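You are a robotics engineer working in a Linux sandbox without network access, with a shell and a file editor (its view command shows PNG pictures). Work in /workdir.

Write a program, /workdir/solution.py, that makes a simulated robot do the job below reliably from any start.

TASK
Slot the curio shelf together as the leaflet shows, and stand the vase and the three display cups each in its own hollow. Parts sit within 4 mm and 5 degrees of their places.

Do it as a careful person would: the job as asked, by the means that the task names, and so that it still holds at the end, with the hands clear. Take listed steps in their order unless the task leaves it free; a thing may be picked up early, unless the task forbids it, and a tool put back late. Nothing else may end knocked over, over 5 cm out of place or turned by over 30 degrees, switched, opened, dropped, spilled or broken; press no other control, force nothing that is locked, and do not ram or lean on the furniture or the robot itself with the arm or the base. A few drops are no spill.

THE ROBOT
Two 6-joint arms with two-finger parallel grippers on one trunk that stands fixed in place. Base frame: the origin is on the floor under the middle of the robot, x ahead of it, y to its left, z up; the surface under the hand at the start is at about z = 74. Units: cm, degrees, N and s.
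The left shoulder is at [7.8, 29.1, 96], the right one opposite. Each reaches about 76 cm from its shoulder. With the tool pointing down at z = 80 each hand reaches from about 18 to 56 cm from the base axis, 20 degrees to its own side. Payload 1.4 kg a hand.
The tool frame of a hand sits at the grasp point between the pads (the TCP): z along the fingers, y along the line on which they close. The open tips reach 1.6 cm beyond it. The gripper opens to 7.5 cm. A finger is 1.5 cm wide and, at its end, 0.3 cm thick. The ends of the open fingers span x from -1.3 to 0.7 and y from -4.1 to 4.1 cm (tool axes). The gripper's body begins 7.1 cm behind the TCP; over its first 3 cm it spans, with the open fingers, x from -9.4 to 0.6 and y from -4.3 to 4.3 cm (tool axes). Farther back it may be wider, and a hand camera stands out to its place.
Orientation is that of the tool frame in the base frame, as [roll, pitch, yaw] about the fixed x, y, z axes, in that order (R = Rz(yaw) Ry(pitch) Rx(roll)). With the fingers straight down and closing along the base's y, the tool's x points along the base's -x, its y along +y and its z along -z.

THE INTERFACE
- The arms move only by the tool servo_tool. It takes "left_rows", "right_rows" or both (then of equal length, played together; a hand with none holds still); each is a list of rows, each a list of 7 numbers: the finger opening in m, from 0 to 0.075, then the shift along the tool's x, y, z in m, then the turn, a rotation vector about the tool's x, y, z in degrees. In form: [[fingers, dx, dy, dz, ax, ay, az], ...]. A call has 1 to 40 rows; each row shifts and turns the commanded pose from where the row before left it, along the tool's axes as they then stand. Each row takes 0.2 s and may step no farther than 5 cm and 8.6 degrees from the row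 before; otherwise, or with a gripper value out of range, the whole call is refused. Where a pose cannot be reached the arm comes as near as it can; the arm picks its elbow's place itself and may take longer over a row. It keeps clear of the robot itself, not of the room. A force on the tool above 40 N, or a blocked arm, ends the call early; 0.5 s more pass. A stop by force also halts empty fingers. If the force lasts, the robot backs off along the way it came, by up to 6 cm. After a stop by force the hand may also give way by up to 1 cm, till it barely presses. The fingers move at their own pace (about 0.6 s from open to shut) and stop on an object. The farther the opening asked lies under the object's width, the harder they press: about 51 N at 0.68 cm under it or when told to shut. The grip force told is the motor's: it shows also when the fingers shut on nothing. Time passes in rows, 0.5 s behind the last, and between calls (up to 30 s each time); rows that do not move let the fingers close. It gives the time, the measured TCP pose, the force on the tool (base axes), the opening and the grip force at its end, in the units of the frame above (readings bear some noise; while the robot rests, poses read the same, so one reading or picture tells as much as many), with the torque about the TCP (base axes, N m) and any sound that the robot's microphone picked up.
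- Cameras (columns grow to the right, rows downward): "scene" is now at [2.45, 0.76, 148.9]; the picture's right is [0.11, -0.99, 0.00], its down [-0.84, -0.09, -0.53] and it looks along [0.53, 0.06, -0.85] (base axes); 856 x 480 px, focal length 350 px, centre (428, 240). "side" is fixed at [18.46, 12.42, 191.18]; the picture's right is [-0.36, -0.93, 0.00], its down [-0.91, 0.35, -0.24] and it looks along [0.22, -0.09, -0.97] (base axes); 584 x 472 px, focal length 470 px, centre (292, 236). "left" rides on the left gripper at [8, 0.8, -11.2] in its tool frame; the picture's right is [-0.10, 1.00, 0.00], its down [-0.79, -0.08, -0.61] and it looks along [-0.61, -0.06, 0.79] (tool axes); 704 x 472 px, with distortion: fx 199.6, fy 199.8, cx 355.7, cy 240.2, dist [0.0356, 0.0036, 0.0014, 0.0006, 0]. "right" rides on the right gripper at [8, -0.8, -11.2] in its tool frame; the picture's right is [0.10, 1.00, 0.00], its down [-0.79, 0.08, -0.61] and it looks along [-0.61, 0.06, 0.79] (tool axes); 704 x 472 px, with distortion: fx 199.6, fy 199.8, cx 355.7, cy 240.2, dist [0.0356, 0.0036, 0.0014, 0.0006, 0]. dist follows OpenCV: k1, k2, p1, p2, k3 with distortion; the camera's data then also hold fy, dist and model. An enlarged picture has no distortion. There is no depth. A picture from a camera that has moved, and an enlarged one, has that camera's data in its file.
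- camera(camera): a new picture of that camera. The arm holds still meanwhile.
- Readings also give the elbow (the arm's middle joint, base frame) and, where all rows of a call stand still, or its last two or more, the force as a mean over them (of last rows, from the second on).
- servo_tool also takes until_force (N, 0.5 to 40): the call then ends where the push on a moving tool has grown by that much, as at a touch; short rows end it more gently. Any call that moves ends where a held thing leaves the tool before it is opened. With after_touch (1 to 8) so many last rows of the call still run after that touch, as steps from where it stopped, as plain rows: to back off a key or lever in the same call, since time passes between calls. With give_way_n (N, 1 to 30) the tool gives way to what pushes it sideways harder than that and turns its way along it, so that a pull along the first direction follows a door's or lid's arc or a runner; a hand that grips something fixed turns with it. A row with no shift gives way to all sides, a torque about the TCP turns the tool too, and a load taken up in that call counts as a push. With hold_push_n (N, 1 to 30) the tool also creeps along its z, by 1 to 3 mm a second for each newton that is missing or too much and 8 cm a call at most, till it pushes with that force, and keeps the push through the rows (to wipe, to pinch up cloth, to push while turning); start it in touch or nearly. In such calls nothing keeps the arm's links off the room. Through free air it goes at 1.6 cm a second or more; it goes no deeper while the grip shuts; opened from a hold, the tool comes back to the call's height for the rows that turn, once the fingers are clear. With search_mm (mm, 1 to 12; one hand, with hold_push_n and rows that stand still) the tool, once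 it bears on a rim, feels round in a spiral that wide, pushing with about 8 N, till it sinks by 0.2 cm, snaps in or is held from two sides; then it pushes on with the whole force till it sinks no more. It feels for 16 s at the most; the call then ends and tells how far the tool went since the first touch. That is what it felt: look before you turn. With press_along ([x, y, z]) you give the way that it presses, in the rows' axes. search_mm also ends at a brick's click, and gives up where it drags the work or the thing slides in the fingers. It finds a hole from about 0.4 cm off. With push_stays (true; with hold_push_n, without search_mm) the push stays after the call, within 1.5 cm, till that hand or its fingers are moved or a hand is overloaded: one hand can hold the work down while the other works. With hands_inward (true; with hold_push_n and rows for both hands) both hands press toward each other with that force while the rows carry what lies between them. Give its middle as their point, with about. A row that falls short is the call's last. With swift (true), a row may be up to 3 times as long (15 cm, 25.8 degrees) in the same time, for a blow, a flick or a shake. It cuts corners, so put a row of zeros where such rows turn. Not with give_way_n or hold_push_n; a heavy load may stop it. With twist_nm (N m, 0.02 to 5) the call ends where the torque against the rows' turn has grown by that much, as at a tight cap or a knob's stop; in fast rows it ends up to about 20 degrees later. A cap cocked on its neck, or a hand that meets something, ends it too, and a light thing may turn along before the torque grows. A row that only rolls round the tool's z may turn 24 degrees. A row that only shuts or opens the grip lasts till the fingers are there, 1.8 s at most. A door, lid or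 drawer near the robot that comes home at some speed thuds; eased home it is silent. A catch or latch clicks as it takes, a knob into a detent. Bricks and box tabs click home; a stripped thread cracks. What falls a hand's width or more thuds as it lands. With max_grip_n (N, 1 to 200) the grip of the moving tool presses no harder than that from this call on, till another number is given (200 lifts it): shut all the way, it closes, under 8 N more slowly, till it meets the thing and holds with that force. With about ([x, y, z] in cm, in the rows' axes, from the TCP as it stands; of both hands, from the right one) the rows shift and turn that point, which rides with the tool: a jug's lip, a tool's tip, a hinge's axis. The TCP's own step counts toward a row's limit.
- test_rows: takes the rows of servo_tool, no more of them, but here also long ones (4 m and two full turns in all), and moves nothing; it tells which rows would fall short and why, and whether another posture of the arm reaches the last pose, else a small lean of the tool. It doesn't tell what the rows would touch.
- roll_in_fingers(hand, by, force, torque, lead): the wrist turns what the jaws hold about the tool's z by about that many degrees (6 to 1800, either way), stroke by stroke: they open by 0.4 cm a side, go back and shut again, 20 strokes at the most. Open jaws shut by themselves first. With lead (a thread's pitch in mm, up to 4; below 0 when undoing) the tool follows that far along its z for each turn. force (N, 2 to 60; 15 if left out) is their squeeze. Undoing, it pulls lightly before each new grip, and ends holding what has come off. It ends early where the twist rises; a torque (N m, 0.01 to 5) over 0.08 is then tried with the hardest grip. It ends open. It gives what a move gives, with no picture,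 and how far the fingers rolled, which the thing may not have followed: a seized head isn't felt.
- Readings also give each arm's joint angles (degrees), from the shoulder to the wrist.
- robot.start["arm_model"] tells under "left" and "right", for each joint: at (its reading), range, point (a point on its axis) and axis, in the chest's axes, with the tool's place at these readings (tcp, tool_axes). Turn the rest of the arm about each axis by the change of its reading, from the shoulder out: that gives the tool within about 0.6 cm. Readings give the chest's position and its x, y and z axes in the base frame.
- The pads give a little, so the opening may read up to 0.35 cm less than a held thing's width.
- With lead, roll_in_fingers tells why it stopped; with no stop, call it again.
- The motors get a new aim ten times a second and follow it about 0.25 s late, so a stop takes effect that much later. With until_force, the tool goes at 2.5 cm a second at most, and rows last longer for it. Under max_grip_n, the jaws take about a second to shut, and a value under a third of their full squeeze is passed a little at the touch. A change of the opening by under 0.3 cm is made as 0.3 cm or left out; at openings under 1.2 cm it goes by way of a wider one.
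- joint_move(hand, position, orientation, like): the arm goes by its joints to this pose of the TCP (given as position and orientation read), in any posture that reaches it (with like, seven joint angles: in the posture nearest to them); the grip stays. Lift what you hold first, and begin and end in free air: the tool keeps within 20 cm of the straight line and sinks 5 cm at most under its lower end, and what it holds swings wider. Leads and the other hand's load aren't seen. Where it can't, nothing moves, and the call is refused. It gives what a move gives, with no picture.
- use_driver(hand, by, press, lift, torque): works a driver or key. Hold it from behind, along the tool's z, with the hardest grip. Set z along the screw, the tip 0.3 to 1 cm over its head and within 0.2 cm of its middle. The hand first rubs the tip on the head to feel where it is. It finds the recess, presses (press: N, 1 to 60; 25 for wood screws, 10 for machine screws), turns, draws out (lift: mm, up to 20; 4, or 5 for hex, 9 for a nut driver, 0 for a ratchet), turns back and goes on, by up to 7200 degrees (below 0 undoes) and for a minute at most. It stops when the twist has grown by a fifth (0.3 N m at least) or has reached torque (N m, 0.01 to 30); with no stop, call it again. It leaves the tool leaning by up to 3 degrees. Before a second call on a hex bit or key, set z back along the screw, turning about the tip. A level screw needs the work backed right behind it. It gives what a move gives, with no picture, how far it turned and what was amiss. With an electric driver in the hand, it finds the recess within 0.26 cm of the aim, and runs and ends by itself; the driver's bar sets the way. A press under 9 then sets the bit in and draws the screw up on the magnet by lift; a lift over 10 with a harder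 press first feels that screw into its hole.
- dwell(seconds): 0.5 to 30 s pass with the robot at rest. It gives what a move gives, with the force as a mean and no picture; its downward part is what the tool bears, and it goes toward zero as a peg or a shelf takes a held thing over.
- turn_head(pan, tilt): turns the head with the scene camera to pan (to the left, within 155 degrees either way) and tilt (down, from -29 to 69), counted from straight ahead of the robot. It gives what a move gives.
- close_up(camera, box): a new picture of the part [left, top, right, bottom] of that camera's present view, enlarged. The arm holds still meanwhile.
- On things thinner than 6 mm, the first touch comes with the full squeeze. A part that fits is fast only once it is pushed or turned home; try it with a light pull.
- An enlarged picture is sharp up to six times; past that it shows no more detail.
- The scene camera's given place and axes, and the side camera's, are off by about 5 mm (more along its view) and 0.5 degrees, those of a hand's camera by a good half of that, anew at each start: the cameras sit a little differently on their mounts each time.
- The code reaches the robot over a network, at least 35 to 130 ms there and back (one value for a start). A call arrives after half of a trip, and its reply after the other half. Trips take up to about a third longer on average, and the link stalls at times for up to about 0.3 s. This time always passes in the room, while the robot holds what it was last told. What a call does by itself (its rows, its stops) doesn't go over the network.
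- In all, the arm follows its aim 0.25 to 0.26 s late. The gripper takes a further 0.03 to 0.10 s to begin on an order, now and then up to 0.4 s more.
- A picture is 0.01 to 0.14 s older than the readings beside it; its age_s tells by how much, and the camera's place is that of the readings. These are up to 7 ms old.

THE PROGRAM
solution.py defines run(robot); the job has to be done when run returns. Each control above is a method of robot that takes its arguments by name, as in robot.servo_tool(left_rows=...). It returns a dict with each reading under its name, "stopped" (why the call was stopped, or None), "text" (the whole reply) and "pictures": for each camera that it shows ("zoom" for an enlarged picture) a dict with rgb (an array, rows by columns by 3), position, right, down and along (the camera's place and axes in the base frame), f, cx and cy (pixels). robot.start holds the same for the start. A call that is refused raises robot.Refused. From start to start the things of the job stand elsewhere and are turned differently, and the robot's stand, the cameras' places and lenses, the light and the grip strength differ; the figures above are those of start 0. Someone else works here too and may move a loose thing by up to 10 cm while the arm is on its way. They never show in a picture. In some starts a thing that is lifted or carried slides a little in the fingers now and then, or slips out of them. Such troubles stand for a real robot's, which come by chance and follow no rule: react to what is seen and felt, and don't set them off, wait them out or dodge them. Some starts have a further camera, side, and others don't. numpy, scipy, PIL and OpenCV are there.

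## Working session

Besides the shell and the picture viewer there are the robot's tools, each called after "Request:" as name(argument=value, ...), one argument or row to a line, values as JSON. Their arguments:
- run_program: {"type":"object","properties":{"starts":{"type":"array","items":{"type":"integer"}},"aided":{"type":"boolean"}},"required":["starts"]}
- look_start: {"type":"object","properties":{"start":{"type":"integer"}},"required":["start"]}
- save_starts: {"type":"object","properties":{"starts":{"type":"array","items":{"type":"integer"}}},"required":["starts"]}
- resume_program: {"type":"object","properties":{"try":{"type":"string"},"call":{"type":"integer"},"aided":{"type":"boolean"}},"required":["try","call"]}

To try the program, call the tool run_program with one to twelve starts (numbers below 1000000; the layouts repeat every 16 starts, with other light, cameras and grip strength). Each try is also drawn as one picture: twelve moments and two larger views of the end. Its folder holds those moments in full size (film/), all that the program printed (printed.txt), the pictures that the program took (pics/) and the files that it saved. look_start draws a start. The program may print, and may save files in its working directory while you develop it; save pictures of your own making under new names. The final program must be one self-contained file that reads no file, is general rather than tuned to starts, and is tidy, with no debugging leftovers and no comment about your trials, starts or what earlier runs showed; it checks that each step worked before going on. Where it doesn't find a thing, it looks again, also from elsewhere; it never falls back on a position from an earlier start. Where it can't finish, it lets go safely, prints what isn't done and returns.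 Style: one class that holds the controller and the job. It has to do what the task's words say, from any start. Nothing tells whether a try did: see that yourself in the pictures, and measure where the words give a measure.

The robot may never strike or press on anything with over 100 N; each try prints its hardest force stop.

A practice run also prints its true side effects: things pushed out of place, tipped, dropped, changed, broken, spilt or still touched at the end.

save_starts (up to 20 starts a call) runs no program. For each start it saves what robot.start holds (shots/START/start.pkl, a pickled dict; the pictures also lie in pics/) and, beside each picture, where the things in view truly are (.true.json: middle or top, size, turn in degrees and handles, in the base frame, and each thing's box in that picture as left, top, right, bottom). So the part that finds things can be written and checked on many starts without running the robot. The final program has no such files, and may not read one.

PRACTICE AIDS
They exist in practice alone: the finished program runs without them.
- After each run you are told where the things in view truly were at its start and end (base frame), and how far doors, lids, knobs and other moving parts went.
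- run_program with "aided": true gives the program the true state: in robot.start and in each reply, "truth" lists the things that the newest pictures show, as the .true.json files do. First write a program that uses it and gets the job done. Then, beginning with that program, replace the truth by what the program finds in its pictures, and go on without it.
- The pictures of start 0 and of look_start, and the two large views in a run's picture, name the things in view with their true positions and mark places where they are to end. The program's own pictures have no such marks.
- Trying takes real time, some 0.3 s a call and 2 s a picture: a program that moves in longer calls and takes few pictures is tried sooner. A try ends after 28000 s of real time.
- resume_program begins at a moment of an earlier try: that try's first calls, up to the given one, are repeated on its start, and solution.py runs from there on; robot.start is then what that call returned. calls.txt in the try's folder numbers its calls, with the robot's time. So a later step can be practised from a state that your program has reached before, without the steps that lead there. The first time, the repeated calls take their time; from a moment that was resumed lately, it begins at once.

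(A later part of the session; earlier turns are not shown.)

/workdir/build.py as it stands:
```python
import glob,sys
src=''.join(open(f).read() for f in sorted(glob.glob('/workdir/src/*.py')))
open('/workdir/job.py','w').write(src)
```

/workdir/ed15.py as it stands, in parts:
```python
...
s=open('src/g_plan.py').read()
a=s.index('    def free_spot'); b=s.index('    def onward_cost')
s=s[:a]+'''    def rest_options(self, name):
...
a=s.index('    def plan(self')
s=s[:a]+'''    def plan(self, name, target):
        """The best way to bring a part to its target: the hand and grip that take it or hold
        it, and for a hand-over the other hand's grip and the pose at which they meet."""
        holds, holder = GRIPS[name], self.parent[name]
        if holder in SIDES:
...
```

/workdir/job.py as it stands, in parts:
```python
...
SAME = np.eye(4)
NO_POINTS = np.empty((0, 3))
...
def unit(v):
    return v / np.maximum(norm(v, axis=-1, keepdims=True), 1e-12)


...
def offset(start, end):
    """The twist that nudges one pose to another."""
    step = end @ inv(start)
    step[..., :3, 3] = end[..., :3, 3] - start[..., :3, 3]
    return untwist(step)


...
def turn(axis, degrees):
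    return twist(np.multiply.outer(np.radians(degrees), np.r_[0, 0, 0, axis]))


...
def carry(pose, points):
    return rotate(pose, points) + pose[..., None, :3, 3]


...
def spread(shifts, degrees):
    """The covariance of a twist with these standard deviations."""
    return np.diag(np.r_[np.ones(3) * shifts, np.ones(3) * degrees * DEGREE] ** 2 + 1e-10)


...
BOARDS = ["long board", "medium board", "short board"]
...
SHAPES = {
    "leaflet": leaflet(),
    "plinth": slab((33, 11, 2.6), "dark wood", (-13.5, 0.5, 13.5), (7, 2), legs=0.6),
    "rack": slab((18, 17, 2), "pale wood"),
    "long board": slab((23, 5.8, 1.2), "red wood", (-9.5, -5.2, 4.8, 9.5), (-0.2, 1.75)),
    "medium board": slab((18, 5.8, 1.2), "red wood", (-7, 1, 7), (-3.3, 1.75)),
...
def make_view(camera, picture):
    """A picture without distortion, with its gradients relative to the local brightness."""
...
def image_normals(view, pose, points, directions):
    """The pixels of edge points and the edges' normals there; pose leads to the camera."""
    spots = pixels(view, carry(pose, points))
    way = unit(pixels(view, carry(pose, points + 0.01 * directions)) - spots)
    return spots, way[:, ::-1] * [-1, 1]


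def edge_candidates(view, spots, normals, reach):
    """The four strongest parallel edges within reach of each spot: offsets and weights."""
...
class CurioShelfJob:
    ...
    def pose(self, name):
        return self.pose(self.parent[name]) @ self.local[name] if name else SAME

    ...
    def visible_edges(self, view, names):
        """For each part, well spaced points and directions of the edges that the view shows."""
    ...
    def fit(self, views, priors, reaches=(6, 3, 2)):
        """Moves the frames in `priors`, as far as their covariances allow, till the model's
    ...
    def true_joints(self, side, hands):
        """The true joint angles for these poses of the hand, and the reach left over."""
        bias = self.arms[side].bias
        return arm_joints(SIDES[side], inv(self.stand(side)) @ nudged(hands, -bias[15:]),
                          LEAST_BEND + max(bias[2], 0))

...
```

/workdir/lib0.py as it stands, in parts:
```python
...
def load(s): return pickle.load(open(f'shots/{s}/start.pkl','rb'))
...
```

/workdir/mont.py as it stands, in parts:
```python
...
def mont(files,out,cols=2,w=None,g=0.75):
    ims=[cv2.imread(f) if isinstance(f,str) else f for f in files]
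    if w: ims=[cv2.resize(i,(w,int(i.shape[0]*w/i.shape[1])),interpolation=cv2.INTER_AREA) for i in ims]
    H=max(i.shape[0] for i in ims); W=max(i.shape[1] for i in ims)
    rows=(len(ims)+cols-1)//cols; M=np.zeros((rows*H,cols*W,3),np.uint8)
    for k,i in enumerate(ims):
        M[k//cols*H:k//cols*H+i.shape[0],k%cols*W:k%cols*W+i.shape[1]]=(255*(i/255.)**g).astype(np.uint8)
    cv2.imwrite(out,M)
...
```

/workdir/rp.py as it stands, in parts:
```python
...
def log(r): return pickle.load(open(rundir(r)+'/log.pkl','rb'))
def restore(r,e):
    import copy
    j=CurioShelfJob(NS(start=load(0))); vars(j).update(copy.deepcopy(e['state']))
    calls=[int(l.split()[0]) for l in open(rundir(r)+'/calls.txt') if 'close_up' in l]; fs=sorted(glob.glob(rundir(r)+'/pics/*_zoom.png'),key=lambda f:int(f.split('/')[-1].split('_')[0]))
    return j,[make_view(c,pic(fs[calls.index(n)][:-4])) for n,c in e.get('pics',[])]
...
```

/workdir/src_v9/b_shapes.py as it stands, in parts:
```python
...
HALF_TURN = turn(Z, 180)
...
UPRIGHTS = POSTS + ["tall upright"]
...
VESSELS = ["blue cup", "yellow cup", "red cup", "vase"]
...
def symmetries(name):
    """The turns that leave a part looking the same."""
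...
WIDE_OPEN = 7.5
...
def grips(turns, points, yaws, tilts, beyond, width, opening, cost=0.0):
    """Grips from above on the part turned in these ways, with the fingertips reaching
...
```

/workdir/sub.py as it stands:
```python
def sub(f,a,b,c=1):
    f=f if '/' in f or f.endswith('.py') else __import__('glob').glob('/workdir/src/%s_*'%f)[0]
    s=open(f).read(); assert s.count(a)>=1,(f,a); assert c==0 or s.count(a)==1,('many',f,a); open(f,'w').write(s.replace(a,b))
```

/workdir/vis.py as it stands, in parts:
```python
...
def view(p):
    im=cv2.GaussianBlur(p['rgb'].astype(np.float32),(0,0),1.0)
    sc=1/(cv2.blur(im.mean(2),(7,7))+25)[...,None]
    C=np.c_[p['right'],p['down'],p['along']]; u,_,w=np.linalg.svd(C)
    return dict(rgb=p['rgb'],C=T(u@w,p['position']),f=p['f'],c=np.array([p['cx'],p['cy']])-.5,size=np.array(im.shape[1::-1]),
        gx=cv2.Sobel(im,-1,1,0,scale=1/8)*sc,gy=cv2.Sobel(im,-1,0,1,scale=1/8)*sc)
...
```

View /workdir/runs/034_start203/film.png

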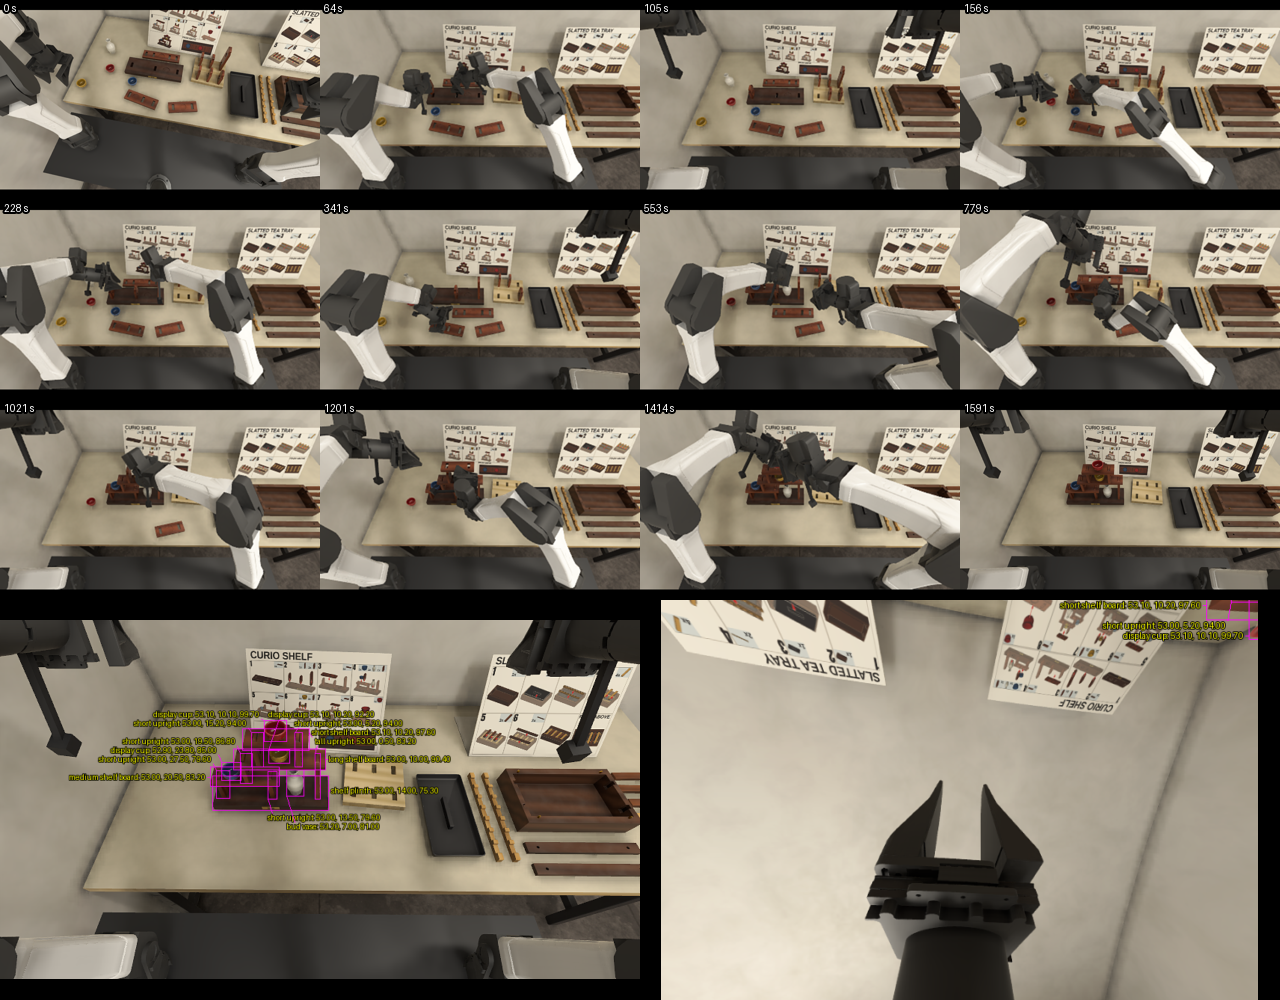

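```bash
cd /workdir; ls runs/034_start203/film runs/034_start203/pics | head -30; ls runs/034_start203/pics | wc -l; grep -v "close_up\|servo_tool *$" runs/034_start203/calls.txt | head; tail -5 runs/034_start203/calls.txt
```

```text
runs/034_start203/film:
00_0s.png
01_64s.png
02_105s.png
03_156s.png
04_228s.png
05_341s.png
06_553s.png
07_779s.png
08_1021s.png
09_1201s.png
10_1414s.png
11_1591s.png

runs/034_start203/pics:
000_left.json
000_left.png
000_right.json
000_right.png
000_scene.json
000_scene.png
000_side.json
000_side.png
005_scene.json
005_scene.png
006_zoom.json
006_zoom.png
007_zoom.json
007_zoom.png
008_zoom.json
924
3 10.6 s turn_head
4 10.7 s camera
780 1590.8 s servo_tool
781 1590.9 s close_up
782 1591.0 s close_up
783 1591.1 s close_up
784 1591.2 s close_up
```

```bash
cd /workdir && cat mont.py | head -20; ls runs/034_start203/pics/*_zoom.png | sed 's/.*\///' | sort -n | tail -130 | tr '\n' ' ' | sed 's/_zoom.png//g'; echo; awk 'NR>=660' runs/034_start203/calls.txt | awk '{printf "%s:%s ", $1, substr($4,1,1)}'
```

```text
import sys,cv2,numpy as np
def mont(files,out,cols=2,w=None,g=0.75):
    ims=[cv2.imread(f) if isinstance(f,str) else f for f in files]
    if w: ims=[cv2.resize(i,(w,int(i.shape[0]*w/i.shape[1])),interpolation=cv2.INTER_AREA) for i in ims]
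    H=max(i.shape[0] for i in ims); W=max(i.shape[1] for i in ims)
    rows=(len(ims)+cols-1)//cols; M=np.zeros((rows*H,cols*W,3),np.uint8)
    for k,i in enumerate(ims):
        M[k//cols*H:k//cols*H+i.shape[0],k%cols*W:k%cols*W+i.shape[1]]=(255*(i/255.)**g).astype(np.uint8)
    cv2.imwrite(out,M)
if __name__=='__main__':
    import glob
    d=glob.glob('/workdir/runs/%03d_*'%int(sys.argv[1]))[0]
    fs=[glob.glob(d+'/pics/%03d_*.png'%int(a))[0] for a in sys.argv[2:]]
    mont(fs,'/workdir/v/a.png',cols=2 if len(fs)<=6 else 3, w=None if len(fs)<=6 else 560)
606 607 612 614 615 617 619 620 621 624 625 626 628 629 630 633 634 635 638 639 640 643 644 645 646 648 650 652 655 658 659 661 663 664 665 667 668 669 672 673 674 681 682 683 684 686 688 690 693 696 697 699 701 702 703 705 706 707 710 711 712 719 720 721 722 724 726 728 731 733 734 737 739 740 741 743 744 745 748 749 750 757 758 759 760 762 764 766 768 770 773 775 776 779 781 782 783 785 786 787 790 791 792 799 800 801 802 804 806 808 811 813 814 816 818 819 820 823 824 825 827 828 829 832 833 834 837 838 839 840 
660:s 661:s 662:s 663:s 664:s 665:s 666:c 667:c 668:c 669:c 670:s 671:c 672:s 673:c 674:s 675:c 676:s 677:s 678:c 679:s 680:c 681:c 682:s 683:c 684:s 685:c 686:c 687:c 688:s 689:c 690:c 691:c 692:s 693:s 694:c 695:c 696:c 697:s 698:s 699:s 700:s 701:s 702:s 703:c 704:c 705:c 706:c 707:s 708:c 709:s 710:c 711:s 712:c 713:s 714:c 715:s 716:c 717:s 718:s 719:c 720:s 721:c 722:c 723:s 724:c 725:s 726:c 727:c 728:c 729:s 730:c 731:c 732:c 733:s 734:s 735:c 736:c 737:c 738:s 739:s 740:s 741:s 742:s 743:s 744:c 745:c 746:c 747:c 748:s 749:c 750:s 751:c 752:s 753:c 754:s 755:s 756:c 757:s 758:c 759:c 760:s 761:c 762:s 763:c 764:c 765:c 766:s 767:c 768:c 769:c 770:s 771:c 772:c 773:c 774:s 775:s 776:c 777:c 778:c 779:s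 780:s 781:c 782:c 783:c 784:c 
```

```bash
cd /workdir && python - <<'E'
from mont import mont
import cv2
fs=[]
for n in (640,643,646,650,652,655,658,663,664,672,673,834):
    im=cv2.imread(f'runs/034_start203/pics/{n}_zoom.png')
    if im.shape[1]==704: im=im[::-1,::-1].copy()
    cv2.putText(im,str(n),(5,30),0,1,(0,255,255),2); fs.append(im)
mont(fs,'v/a.png',cols=3,w=480)
E
```

```text
(no output)
```

View /workdir/v/a.png

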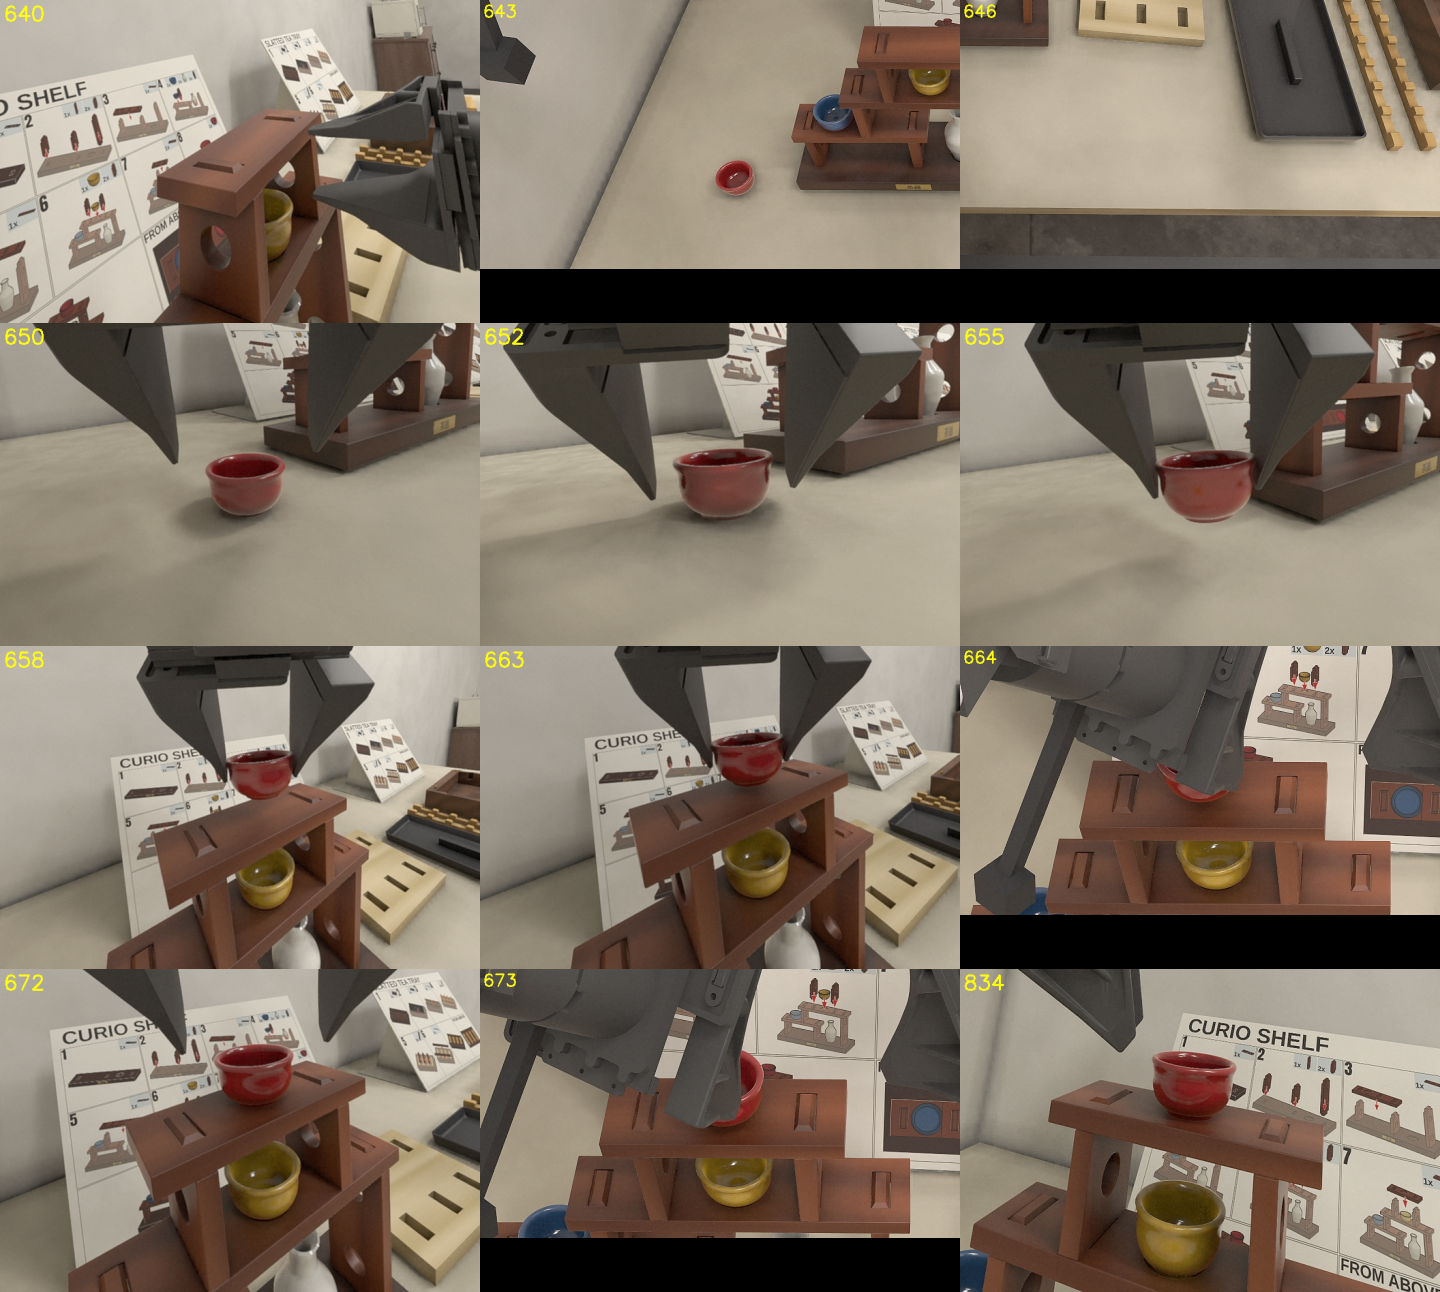

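```bash
cd /workdir && ls runs/034_start203/pics/*_zoom.png | sed 's/.*\///' | sort -n | awk -F_ '$1>540 && $1<645 {printf "%s ",$1}'; echo; python - <<'E'
import json,glob,numpy as np
for n in range(540,645):
    try: j=json.load(open(f'/workdir/runs/034_start203/pics/{n}_zoom.json'))
    except Exception: continue
    print(n,np.round(j['position']).astype(int).tolist(),round(j['f']),end=' | ')
E
```

```text
541 542 546 547 548 549 551 553 555 558 560 562 563 565 566 568 569 575 581 582 583 584 586 588 590 592 595 598 600 601 603 604 606 607 612 614 615 617 619 620 621 624 625 626 628 629 630 633 634 635 638 639 640 643 644 
540 [35, 6, 98] 289 | 541 [3, 0, 149] 1741 | 542 [36, 34, 104] 433 | 546 [3, 0, 149] 1066 | 547 [3, 0, 149] 1066 | 548 [3, 0, 149] 1066 | 549 [3, 0, 149] 1066 | 551 [33, -7, 96] 319 | 553 [33, -7, 91] 294 | 555 [33, -7, 88] 267 | 558 [34, -7, 91] 266 | 560 [26, -16, 107] 262 | 562 [18, 6, 107] 292 | 563 [3, 0, 149] 1010 | 565 [19, 6, 107] 299 | 566 [3, 0, 149] 1008 | 568 [20, 3, 104] 263 | 569 [3, 0, 149] 1011 | 575 [20, 3, 104] 262 | 581 [3, 0, 149] 1068 | 582 [3, 0, 149] 1069 | 583 [3, 0, 149] 1068 | 584 [3, 0, 149] 1068 | 586 [34, -1, 88] 418 | 588 [33, -1, 83] 374 | 590 [33, -1, 83] 375 | 592 [33, -3, 81] 299 | 595 [33, -2, 83] 299 | 598 [34, 13, 99] 311 | 600 [24, -16, 107] 295 | 601 [3, 0, 149] 1249 | 603 [24, -15, 106] 292 | 604 [3, 0, 149] 1244 | 606 [25, -11, 105] 236 | 607 [3, 0, 149] 1246 | 612 [25, -11, 104] 236 | 614 [39, 20, 102] 237 | 615 [3, 0, 149] 1629 | 617 [38, 35, 108] 411 | 619 [40, 19, 101] 229 | 620 [3, 0, 149] 1770 | 621 [38, 35, 108] 458 | 624 [40, 19, 101] 231 | 625 [3, 0, 149] 1788 | 626 [38, 35, 108] 458 | 628 [40, 19, 100] 230 | 629 [3, 0, 149] 1857 | 630 [38, 35, 108] 474 | 633 [40, 19, 99] 234 | 634 [3, 0, 149] 1946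 | 635 [38, 35, 108] 491 | 638 [35, 19, 98] 302 | 639 [3, 0, 149] 1972 | 640 [38, 35, 108] 490 | 643 [3, 0, 149] 1066 | 644 [3, 0, 149] 1066 | 
```

```bash
cd /workdir && python - <<'E'
from mont import mont
import cv2
fs=[]
for n in (555,558,560,568,575,582,586,588,592,595,598,603):
    im=cv2.imread(f'runs/034_start203/pics/{n}_zoom.png')
    if im.shape[1]==704: im=im[::-1,::-1].copy()
    cv2.putText(im,str(n),(5,30),0,1,(0,255,255),2); fs.append(im)
mont(fs,'v/a.png',cols=3,w=480)
E
```

```text
(no output)
```

View /workdir/v/a.png

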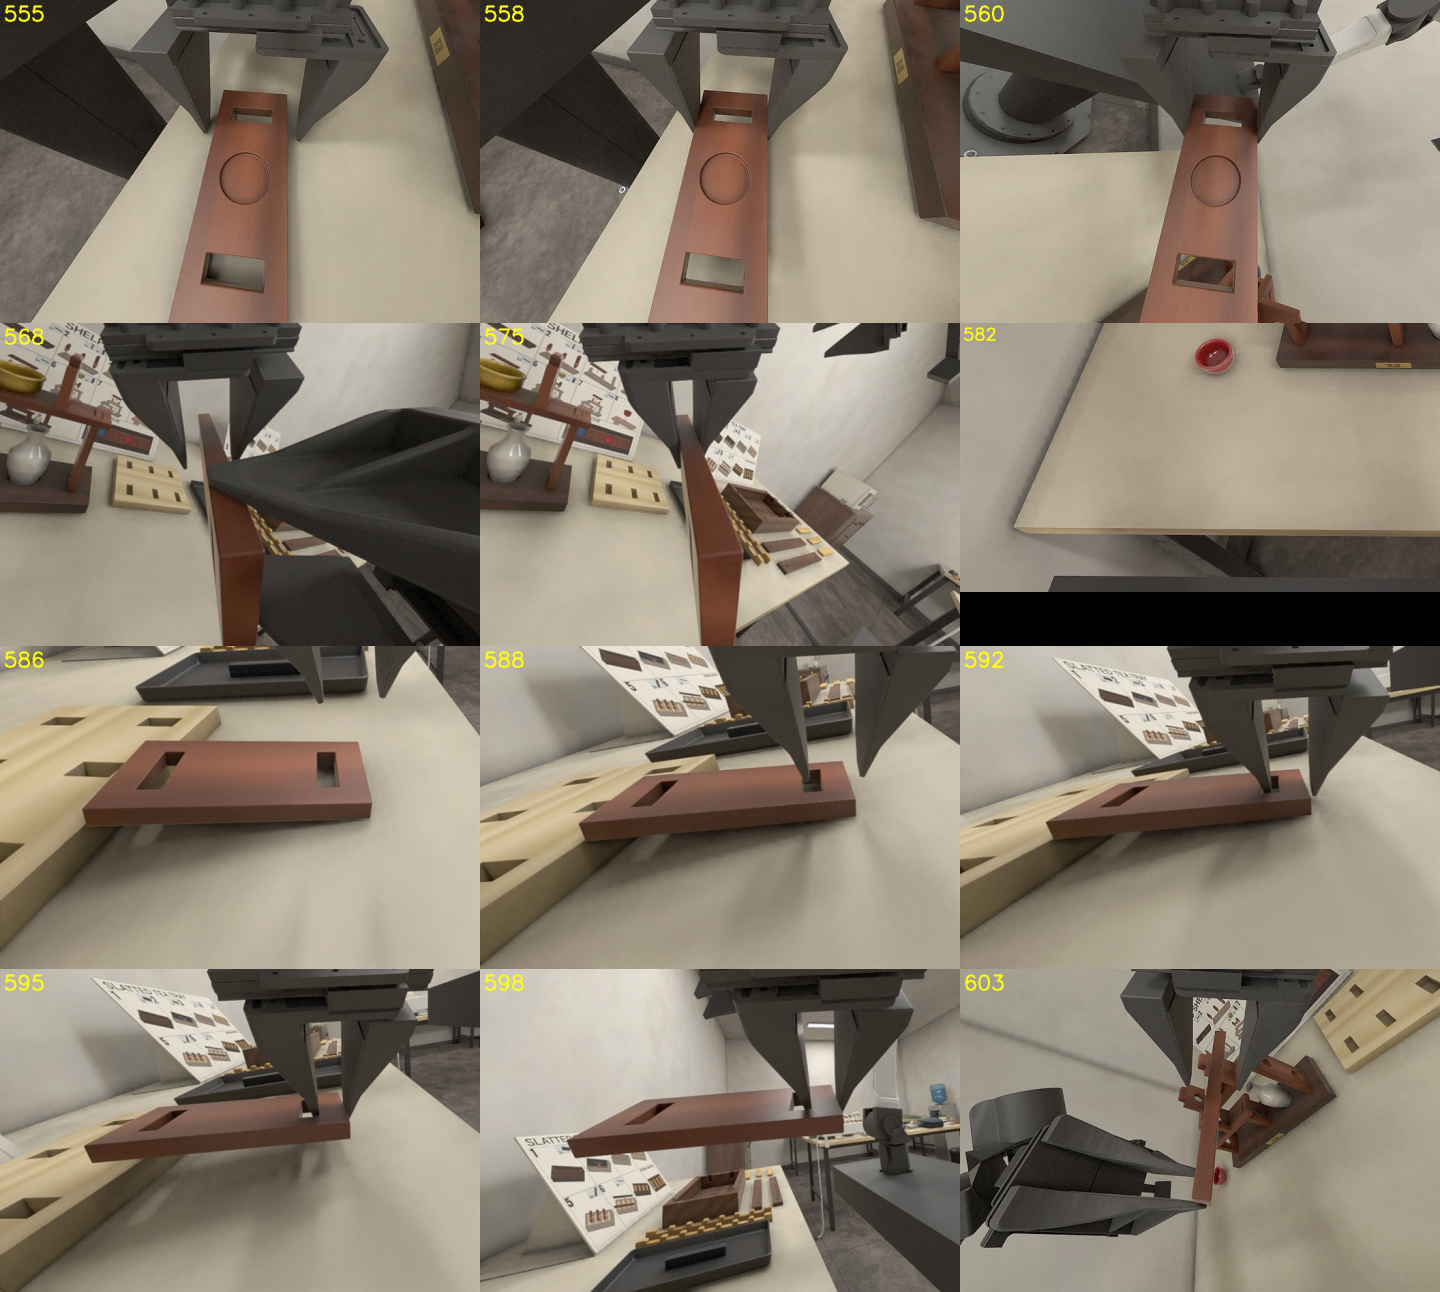

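View /workdir/runs/034_start212/film.png

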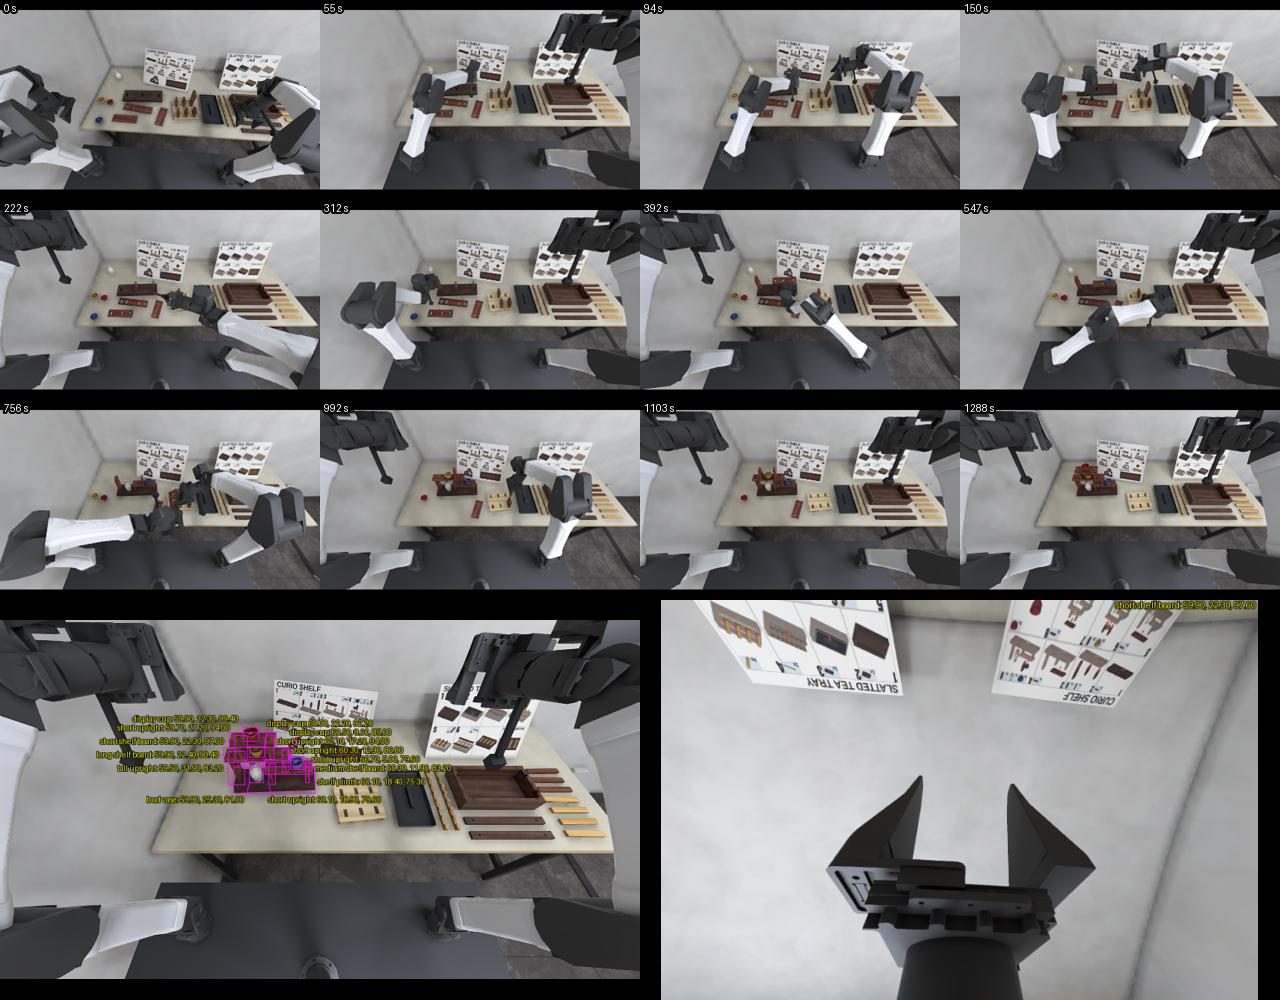

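```bash
cd /workdir; grep -H "left the tool" runs/*/log.txt | grep '!!' | sed 's/the commanded.*//; s/runs.//; s/.log.txt//' | cut -c1-120; for r in 036 068 052 084 020 004; do :; done; grep -H "TAKE left vase" runs/*_start{4,20,36,52,68,84,100}/log.txt 2>/dev/null | cut -c1-170
```

```text
021_start32:   !! call 116 ['stopped in row 6 (left hand): the held thing left the tool; 
024_start74:   !! call 215 ['stopped in row 9 (left hand): the held thing left the tool; 
030_start97:   !! call 377 ['stopped in row 6 (left hand): the held thing left the tool; 
031_start120:   !! call 142 ['stopped in row 9 (left hand): the held thing left the tool; 
031_start120:   !! call 252 ['stopped in row 7 (left hand): the held thing left the tool; 
031_start127:   !! call 139 ['stopped in row 12 (left hand): the held thing left the tool; 
runs/022_start52/log.txt:[212 456s] TAKE left vase w 2.6 at [-0.73 -0.13  4.35] q [-12.  91.  22. -12.  88.  -1.]
runs/023_start68/log.txt:[245 518s] TAKE left vase w 2.6 at [-0.73 -0.13  4.35] q [-11.  91.  23. -12.  91.   0.]
runs/024_start84/log.txt:[246 514s] TAKE left vase w 2.6 at [-0.73 -0.13  4.35] q [-12.  90.  23. -12.  90.  -0.]
runs/030_start100/log.txt:[261 508s] TAKE left vase w 2.6 at [-0.69 -0.25  4.35] q [-11.  90.  22. -12.  94.   0.]
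runs/030_start100/log.txt:[278 553s] TAKE left vase w 2.6 at [-0.73 -0.13  4.35] q [-14.  85.  35. -20.  81.  -2.]
```

```bash
cd /workdir && cat > t44.py <<'E'
from rp import *
for r in ('022_start52','023_start68','024_start84','030_start100'):
    L=log(r); first=True
    for e in L:
        if e.get('args',[0,0])[1]=='vase' and e['state']['parent']['vase'] is None and e['state']['local']['vase'][0,3]>78:
            j,_=restore(r,{**e,'pics':[]}); g=j.arms['left'].grip
            for tag,loc in (('before',j.local),('after',e['after']))[0 if first else 1:]:
                keep=j.local; j.local=loc
                if tag=='after': 
                    h=j.pose('left'); j.local=keep; j.local=dict(keep); j.local['vase']=j.pose('left')@inv(h)@loc['vase']
                q,sp=j.true_joints('left',j.pose('vase')@g.pose)
                m=offset(SAME,inv(j.pose('vase')@g.pose)@j.pose('left'))
                print(r,e['n'],tag,j.pose('vase')[:3,3],'spare %.2f'%sp,'miss',m[:3],'q3',j.arms['left'].joints[2].round(1),'bias3 %.1f'%j.arms['left'].bias[2]); j.local=keep
            first=False
E
python t44.py 2>&1 | tail -32
```

```text
022_start52 214 before [81.26 44.04 78.8 ] spare -0.23 miss [-5.1   0.22 -5.42] q3 61.4 bias3 -0.3
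022_start52 214 after [81.5  43.97 78.67] spare -0.44 miss [-5.21  0.37 -5.64] q3 61.4 bias3 -0.3
022_start52 216 after [81.26 43.91 78.86] spare -0.41 miss [ 0.04  0.07 -4.5 ] q3 59.2 bias3 -0.4
022_start52 218 after [81.33 44.06 78.79] spare -0.52 miss [ 0.17  0.02 -0.69] q3 22.0 bias3 -0.5
022_start52 220 after [81.23 44.1  78.75] spare -0.48 miss [-0.04 -0.12 -0.57] q3 20.6 bias3 -0.5
023_start68 247 before [80.32 45.   78.8 ] spare -0.01 miss [-5.08 -0.07 -5.71] q3 64.0 bias3 -0.0
023_start68 247 after [80.42 45.21 78.53] spare -0.22 miss [-5.29 -0.18 -5.93] q3 64.0 bias3 -0.0
023_start68 249 after [80.35 45.03 79.01] spare -0.16 miss [ 0.07  0.01 -4.48] q3 60.4 bias3 0.0
023_start68 251 after [80.44 45.03 78.7 ] spare -0.20 miss [ 0.08  0.06 -0.58] q3 26.2 bias3 0.1
023_start68 253 after [80.4  44.87 78.93] spare -0.20 miss [ 0.15  0.01 -0.43] q3 23.6 bias3 0.1
024_start84 248 before [80.58 45.95 78.8 ] spare -0.00 miss [-5.49 -0.66 -5.42] q3 61.8 bias3 0.5
024_start84 248 after [80.73 46.1  78.6 ] spare -0.20 miss [-5.65 -0.76 -5.63] q3 61.8 bias3 0.5
024_start84 250 after [80.58 46.03 78.88] spare -0.13 miss [-0.06  0.11 -4.43] q3 60.3 bias3 0.5
024_start84 252 after [80.85 45.98 78.8 ] spare -0.29 miss [ 0.03  0.12 -0.42] q3 21.5 bias3 0.5
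024_start84 254 after [80.23 46.04 78.78] spare 0.15 miss [-0.08  0.13  0.11] q3 16.7 bias3 0.4
030_start100 263 before [81.27 45.87 78.8 ] spare -0.05 miss [-4.93 -1.28 -5.39] q3 61.3 bias3 -0.1
030_start100 263 after [81.39 46.26 78.53] spare -0.34 miss [-5.11 -1.57 -5.72] q3 61.3 bias3 -0.1
030_start100 265 after [81.23 45.79 79.04] spare -0.28 miss [-0.   -0.09 -4.4 ] q3 59.4 bias3 0.0
030_start100 267 after [81.   45.87 78.69] spare 0.11 miss [ 0.13 -0.06 -0.04] q3 17.6 bias3 0.0
030_start100 280 after [80.27 45.53 78.73] spare 1.16 miss [-5.53 -0.87 -4.81] q3 65.7 bias3 0.2
030_start100 282 after [80.61 45.65 78.85] spare 0.89 miss [ 0.02 -0.16 -4.67] q3 66.8 bias3 0.2
030_start100 284 after [80.29 45.67 78.66] spare 0.81 miss [-0.12 -0.08  0.01] q3 33.7 bias3 0.2
```

```bash
cd /workdir && cat > t45.py <<'E'
"""face evidence for boards in logged looks: python t45.py RUN_startS..."""
from rp import *
FL=turn(X,180)
def ev(j,views,name):
    keep=dict(j.local); m,e=j.fit(views,{name:spread(.03,.1)},(2,)).hits.get(name,(0,0)); j.local=keep; return np.array([m,e])
out=[]
for r in sys.argv[1:]:
    for e in log(r):
        if 'pics' in e and e['args'][1] in BOARDS and 'after' in e:
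            j,views=restore(r,e); j.local=dict(e['after']); name=e['args'][1]
            for v in views:
                a=ev(j,[v],name); j.local[name]=j.local[name]@FL; b=ev(j,[v],name); j.local[name]=j.local[name]@FL
                eye=carry(inv(j.pose(name)),j.pose(v.camera)[:3,3])[0]-[SHAPES[name].hollow[0],0,0]
                out.append((r,e['n'],name,v.camera,str(j.parent[name]),*a,*b,np.degrees(np.arcsin(unit(eye)[2]))))
pickle.dump(out,open('/tmp/face_%s.pkl'%sys.argv[1],'wb'))
E
nproc; for s in 112 113 114 115 117 118 120 122 124 125 126 127; do echo 031_start$s; done | OMP_NUM_THREADS=1 timeout 560 xargs -P 6 -n 1 python t45.py; cat > t46.py <<'E'
import pickle,glob,numpy as np
R=[r for f in glob.glob('/tmp/face_*.pkl') for r in pickle.load(open(f,'rb'))]
for cam in ('scene','hand'):
    for lo,hi in((-90,-30),(-30,-15),(-15,-5),(-5,5),(5,15),(15,30),(30,90)):
        A=np.array([r[5:] for r in R if (r[3]=='scene')==(cam=='scene') and lo<=r[-1]<hi])
        if len(A)==0: continue
        dm,de=A[:,0]-A[:,2],A[:,1]-A[:,3]; k=np.abs(de)>8
        print(cam,lo,hi,len(A),'ring n',np.percentile(np.abs(de),[5,50,95]).round(),'share',np.percentile(dm[k]/de[k],[0,2,10,50,90,98,100]).round(2) if k.any() else '', 'ev',np.percentile(dm-.35*de,[0,2,10,50,90]).round(1))
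E
python t46.py
```

```text
2
scene -15 -5 9 ring n [16. 22. 25.] share [-0.25 -0.22 -0.07  0.15  0.23  0.3   0.31] ev [0.9 1.3 2.6 4.5 7.7]
scene 5 15 11 ring n [ 0. 10. 31.] share [0.4  0.41 0.43 0.79 1.1  1.14 1.15] ev [-1.5 -1.3 -0.4  2.6  9.1]
scene 15 30 41 ring n [ 2.  9. 30.] share [0.02 0.06 0.24 0.54 0.94 1.03 1.03] ev [-6.4 -4.9 -3.3  1.2  9.4]
scene 30 90 236 ring n [ 0. 35. 52.] share [0.43 0.58 0.68 0.9  1.06 1.17 1.36] ev [-5.3 -3.2  0.1 16.6 28.9]
hand -15 -5 7 ring n [ 2.  6. 17.] share [-0.11 -0.11 -0.1  -0.04  0.01  0.02  0.03] ev [-0.3 -0.2  0.2  1.1  5.8]
hand -5 5 270 ring n [0. 1. 5.] share [0.76 0.76 0.76 0.76 0.76 0.76 0.76] ev [-6.5 -4.6 -2.1  0.   3.3]
hand 5 15 10 ring n [ 6. 25. 31.] share [0.2  0.22 0.32 0.52 0.7  0.71 0.71] ev [-4.1 -3.6 -1.6  3.7 10.8]
hand 15 30 179 ring n [14. 30. 42.] share [-0.18  0.28  0.46  0.74  1.04  1.18  1.47] ev [-5.7 -3.2  1.7 11.5 18.9]
hand 30 90 258 ring n [20. 39. 51.] share [0.23 0.56 0.69 0.93 1.08 1.19 1.42] ev [-4.4  6.6 11.9 21.4 30.7]Traceback (most recent call last):
  File "/workdir/t45.py", line 3, in <module>
    FL=turn(X,180)
       ^^^^
NameError: name 'turn' is not defined
```

```bash
cd /workdir && sed -i 's/^exec(open(.\/workdir\/build.py.).read())/import os\nif not os.environ.get("NOBUILD"): exec(open("\/workdir\/build.py").read())/' rp.py && python build.py && cat > t45.py <<'E'
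"""face evidence for boards in logged looks: python t45.py RUN_startS..."""
from rp import *
FL=turn(X,180)
def ringshare(j,view,name):
    pts,dirs=j.visible_edges(view,[name]).get(name,(NO_POINTS,NO_POINTS)); x,rad=SHAPES[name].hollow
    on=np.abs(norm(pts-[x,0,.6],axis=1)-rad)<1e-6
    if not on.any(): return 0,0,0
    spots,normals=image_normals(view,inv(j.pose(view.camera))@j.pose(name),pts[on],dirs[on])
    off,w=edge_candidates(view,spots,normals,3)
    return on.sum(),((w>.15)&(np.abs(off)<1.3)).any(1).sum(),((w>.15)&(np.abs(off)<2.5)).any(1).sum()
def record(j,views,name,tag):
    out=[]
    for v in views:
        eye=carry(inv(j.pose(name)),j.pose(v.camera)[:3,3])[0]-[SHAPES[name].hollow[0],0,0]; el=np.degrees(np.arcsin(unit(eye)[2])); keep=j.local[name]
        if el<0: j.local[name]=keep@FL
        out.append((*tag,name,v.camera,str(j.parent[name]),*ringshare(j,v,name),el)); j.local[name]=keep
    return out
if __name__=='__main__':
  for r in sys.argv[1:]:
    out=[]
    for e in log(r):
        if 'pics' in e and e['args'][1] in BOARDS and 'after' in e:
            j,views=restore(r,e); j.local=dict(e['after']); out+=record(j,views,e['args'][1],(r,e['n']))
        elif 'survey' in e and 'after' in e:
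            j,_=restore(r,e); j.local=dict(e['after']); jp,f,c=e['survey']
            for n in j.local: j.parent.setdefault(n,None)
            if not all(n in e['state']['parent'] for n in j.local): continue
            v=make_view('scene',dict(rgb=cv2.imdecode(jp,1),f=f,cx=c[0],cy=c[1]))
            for n in BOARDS:
                if n in j.local and j.parent[n] is None: out+=[o[:3]+('survey',)+o[4:] for o in record(j,[v],n,(r,e['n']))]
    pickle.dump(out,open('/tmp/face_%s.pkl'%r,'wb'))
E
rm /tmp/face_*; ls -d runs/031_* runs/030_* runs/026_* | sed 's/runs.//' | NOBUILD=1 OMP_NUM_THREADS=1 timeout 560 xargs -P 2 -n 4 python t45.py; cat > t46.py <<'E'
import pickle,glob,numpy as np
R=[r for f in glob.glob('/tmp/face_*.pkl') for r in pickle.load(open(f,'rb'))]
for cam in ('survey','scene','hand'):
    for lo,hi in((-90,-30),(-30,-15),(-15,-5),(5,15),(15,30),(30,90)):
        S=[r for r in R if (r[3] if r[3] in('scene','survey') else 'hand')==cam and lo<=r[-1]<hi and r[5]>=15]; A=np.array([r[5:] for r in S])
        if len(A)==0: continue
        print(cam,lo,hi,len(A),'n',np.percentile(A[:,0],[5,50,95]).round(),'tight',np.percentile(A[:,1]/A[:,0],[0,1,10,50,90,100]).round(2),'wide',np.percentile(A[:,2]/A[:,0],[0,1,10,50,90,100]).round(2))
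        if lo>=15: print('    ',[(s[0],s[1],s[2],int(s[5]),int(s[7])) for s in S if s[7]/s[5]<.35][:6])
E
python t46.py
```

```text
survey 15 30 1 n [26. 26. 26.] tight [0.5 0.5 0.5 0.5 0.5 0.5] wide [0.5 0.5 0.5 0.5 0.5 0.5]
     []
survey 30 90 684 n [29. 34. 38.] tight [0.73 0.78 0.85 0.95 1.   1.  ] wide [0.73 0.79 0.86 0.95 1.   1.  ]
     []
scene -15 -5 17 n [16. 24. 26.] tight [0.   0.   0.   0.09 0.27 0.45] wide [0.   0.   0.   0.17 0.35 0.55]
scene 5 15 9 n [19. 26. 32.] tight [0.47 0.47 0.48 0.56 0.95 0.95] wide [0.5  0.5  0.51 0.63 1.   1.  ]
scene 15 30 18 n [18. 28. 31.] tight [0.67 0.67 0.7  0.83 0.95 0.96] wide [0.67 0.67 0.71 0.83 0.96 0.97]
     []
scene 30 90 427 n [18. 39. 52.] tight [0.5  0.6  0.74 0.91 1.   1.  ] wide [0.5  0.63 0.77 0.93 1.   1.  ]
     []
hand -15 -5 7 n [15. 16. 20.] tight [0.   0.   0.04 0.07 0.25 0.31] wide [0.05 0.05 0.06 0.33 0.52 0.56]
hand 5 15 42 n [15. 24. 30.] tight [0.41 0.44 0.57 0.73 0.93 1.  ] wide [0.48 0.52 0.62 0.79 1.   1.  ]
hand 15 30 454 n [20. 32. 44.] tight [0.48 0.52 0.59 0.74 0.95 1.  ] wide [0.5  0.55 0.61 0.76 1.   1.  ]
     []
hand 30 90 542 n [23. 40. 51.] tight [0.15 0.57 0.74 0.95 1.   1.  ] wide [0.26 0.6  0.74 0.97 1.   1.  ]
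     [('031_start112', 303, 'long board', 34, 9)]
```

```bash
cd /workdir && cat > ed17.py <<'E'
from sub import sub
sub('b','''HALF_TURN = turn(Z, 180)
''','''HALF_TURN = turn(Z, 180)
FLIP = turn(X, 180)
''')
sub('b','''    if name in VESSELS:
        return [(standing, [0])]
''','''    if name in VESSELS:
        return [(standing, [0]), (standing @ FLIP, [0])]
''')
sub('b','''    if name in VESSELS:
        return [rest]
''','''    if name in VESSELS:
        return [rest] if name == "vase" else [rest, rest @ FLIP]
''')
sub('b','(HALF_TURN if name in UPRIGHTS else turn(X, 180))','(HALF_TURN if name in UPRIGHTS else FLIP)')
sub('b','[SAME, HALF_TURN, turn(X, 180), turn(Y, 180)]','[SAME, HALF_TURN, FLIP, FLIP @ HALF_TURN]')
sub('b','''        return (grips([SAME], [(x, 0, -0.4) for x in (-4, -2, 0, 2, 4)], (0, 180), flat, 0,
                      5.8, WIDE_OPEN)''','''        return (grips([SAME, FLIP], [(x, 0, -0.4) for x in (-4, -2, 0, 2, 4)], (0, 180), flat, 0,
                      5.8, WIDE_OPEN)''')
sub('b','''                + grips([SAME, HALF_TURN], [(length - wall / 2, 0, -0.3)], (90, 270),
                        range(5, 46, 10), 0, wall, wall + 0.9, cost=2))''','''                + grips(turns, [(length - wall / 2, 0, -0.3)], (90, 270), range(5, 46, 10), 0,
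                        wall, wall + 0.9, cost=2))''')
sub('b','''    flat = range(-35, 41, 10)
''','''    flat, turns = range(-35, 41, 10), symmetries("tall upright")
''')
sub('b','''        turns = symmetries(name)
''','')
sub('b','''    return grips([SAME], [(0, 0, top - 0.2)], range(0, 360, 20), range(-20, 79, 7), 1.2, 5.1, 7)
''','''    around = range(0, 360, 20)
    return (grips([SAME], [(0, 0, top - 0.2)], around, range(-20, 79, 7), 1.2, 5.1, 7)
            + grips([FLIP], [(0, 0, 1.35 - top)], around, range(-20, 61, 10), 0.9, 4.8, 7, cost=2))
''')
sub('b','''an upright by its faces from an end, across its width, or by its faces from a side."""''','''an upright by its faces from an end, across its width, or by its faces from a side; a vessel
    by its rim or, once it has tipped over, by its belly."""''')
E
python ed17.py; grep -n "symmetries(\"tall" src/*.py; python - <<'E'
from sub import sub
sub('b','''    flat, turns = range(-35, 41, 10), symmetries("tall upright")
''','''    flat = range(-35, 41, 10)
''')
sub('b','''FLIP = turn(X, 180)
''','''FLIP = turn(X, 180)
HALF_TURNS = np.array([SAME, HALF_TURN, FLIP, FLIP @ HALF_TURN])
''')
sub('b','np.array([SAME, HALF_TURN, FLIP, FLIP @ HALF_TURN])\n    return','HALF_TURNS\n    return')
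E
grep -n "turns" src/b_shapes.py
```

```text
src/b_shapes.py:352:    flat, turns = range(-35, 41, 10), symmetries("tall upright")
168:        turns = turn(Z, np.linspace(0, 360, count + 1))
169:        return rotate(turns, np.insert(section, 1, 0, axis=1))
278:    """The turns that leave a part looking the same."""
329:def grips(turns, points, yaws, tilts, beyond, width, opening, cost=0.0):
333:    for turned, point, yaw, tilt in product(turns, points, yaws, tilts):
360:                + grips(turns, [(length - wall / 2, 0, -0.3)], (90, 270), range(5, 46, 10), 0,
363:        return (grips(turns, [(0, 0, top - 2.3)], (90,), range(-30, 81, 10), 1.2, THICKNESS, 3.6)
364:                + grips(turns @ turn(Y, 90), [(x, 0, -0.4) for x in (2.6 - top, 0, top - 2.6)],
366:                + grips(turns @ turn(X, 90), [(0, y, 1.6) for y in (4 - top, 0, top - 4)], (90,),
```

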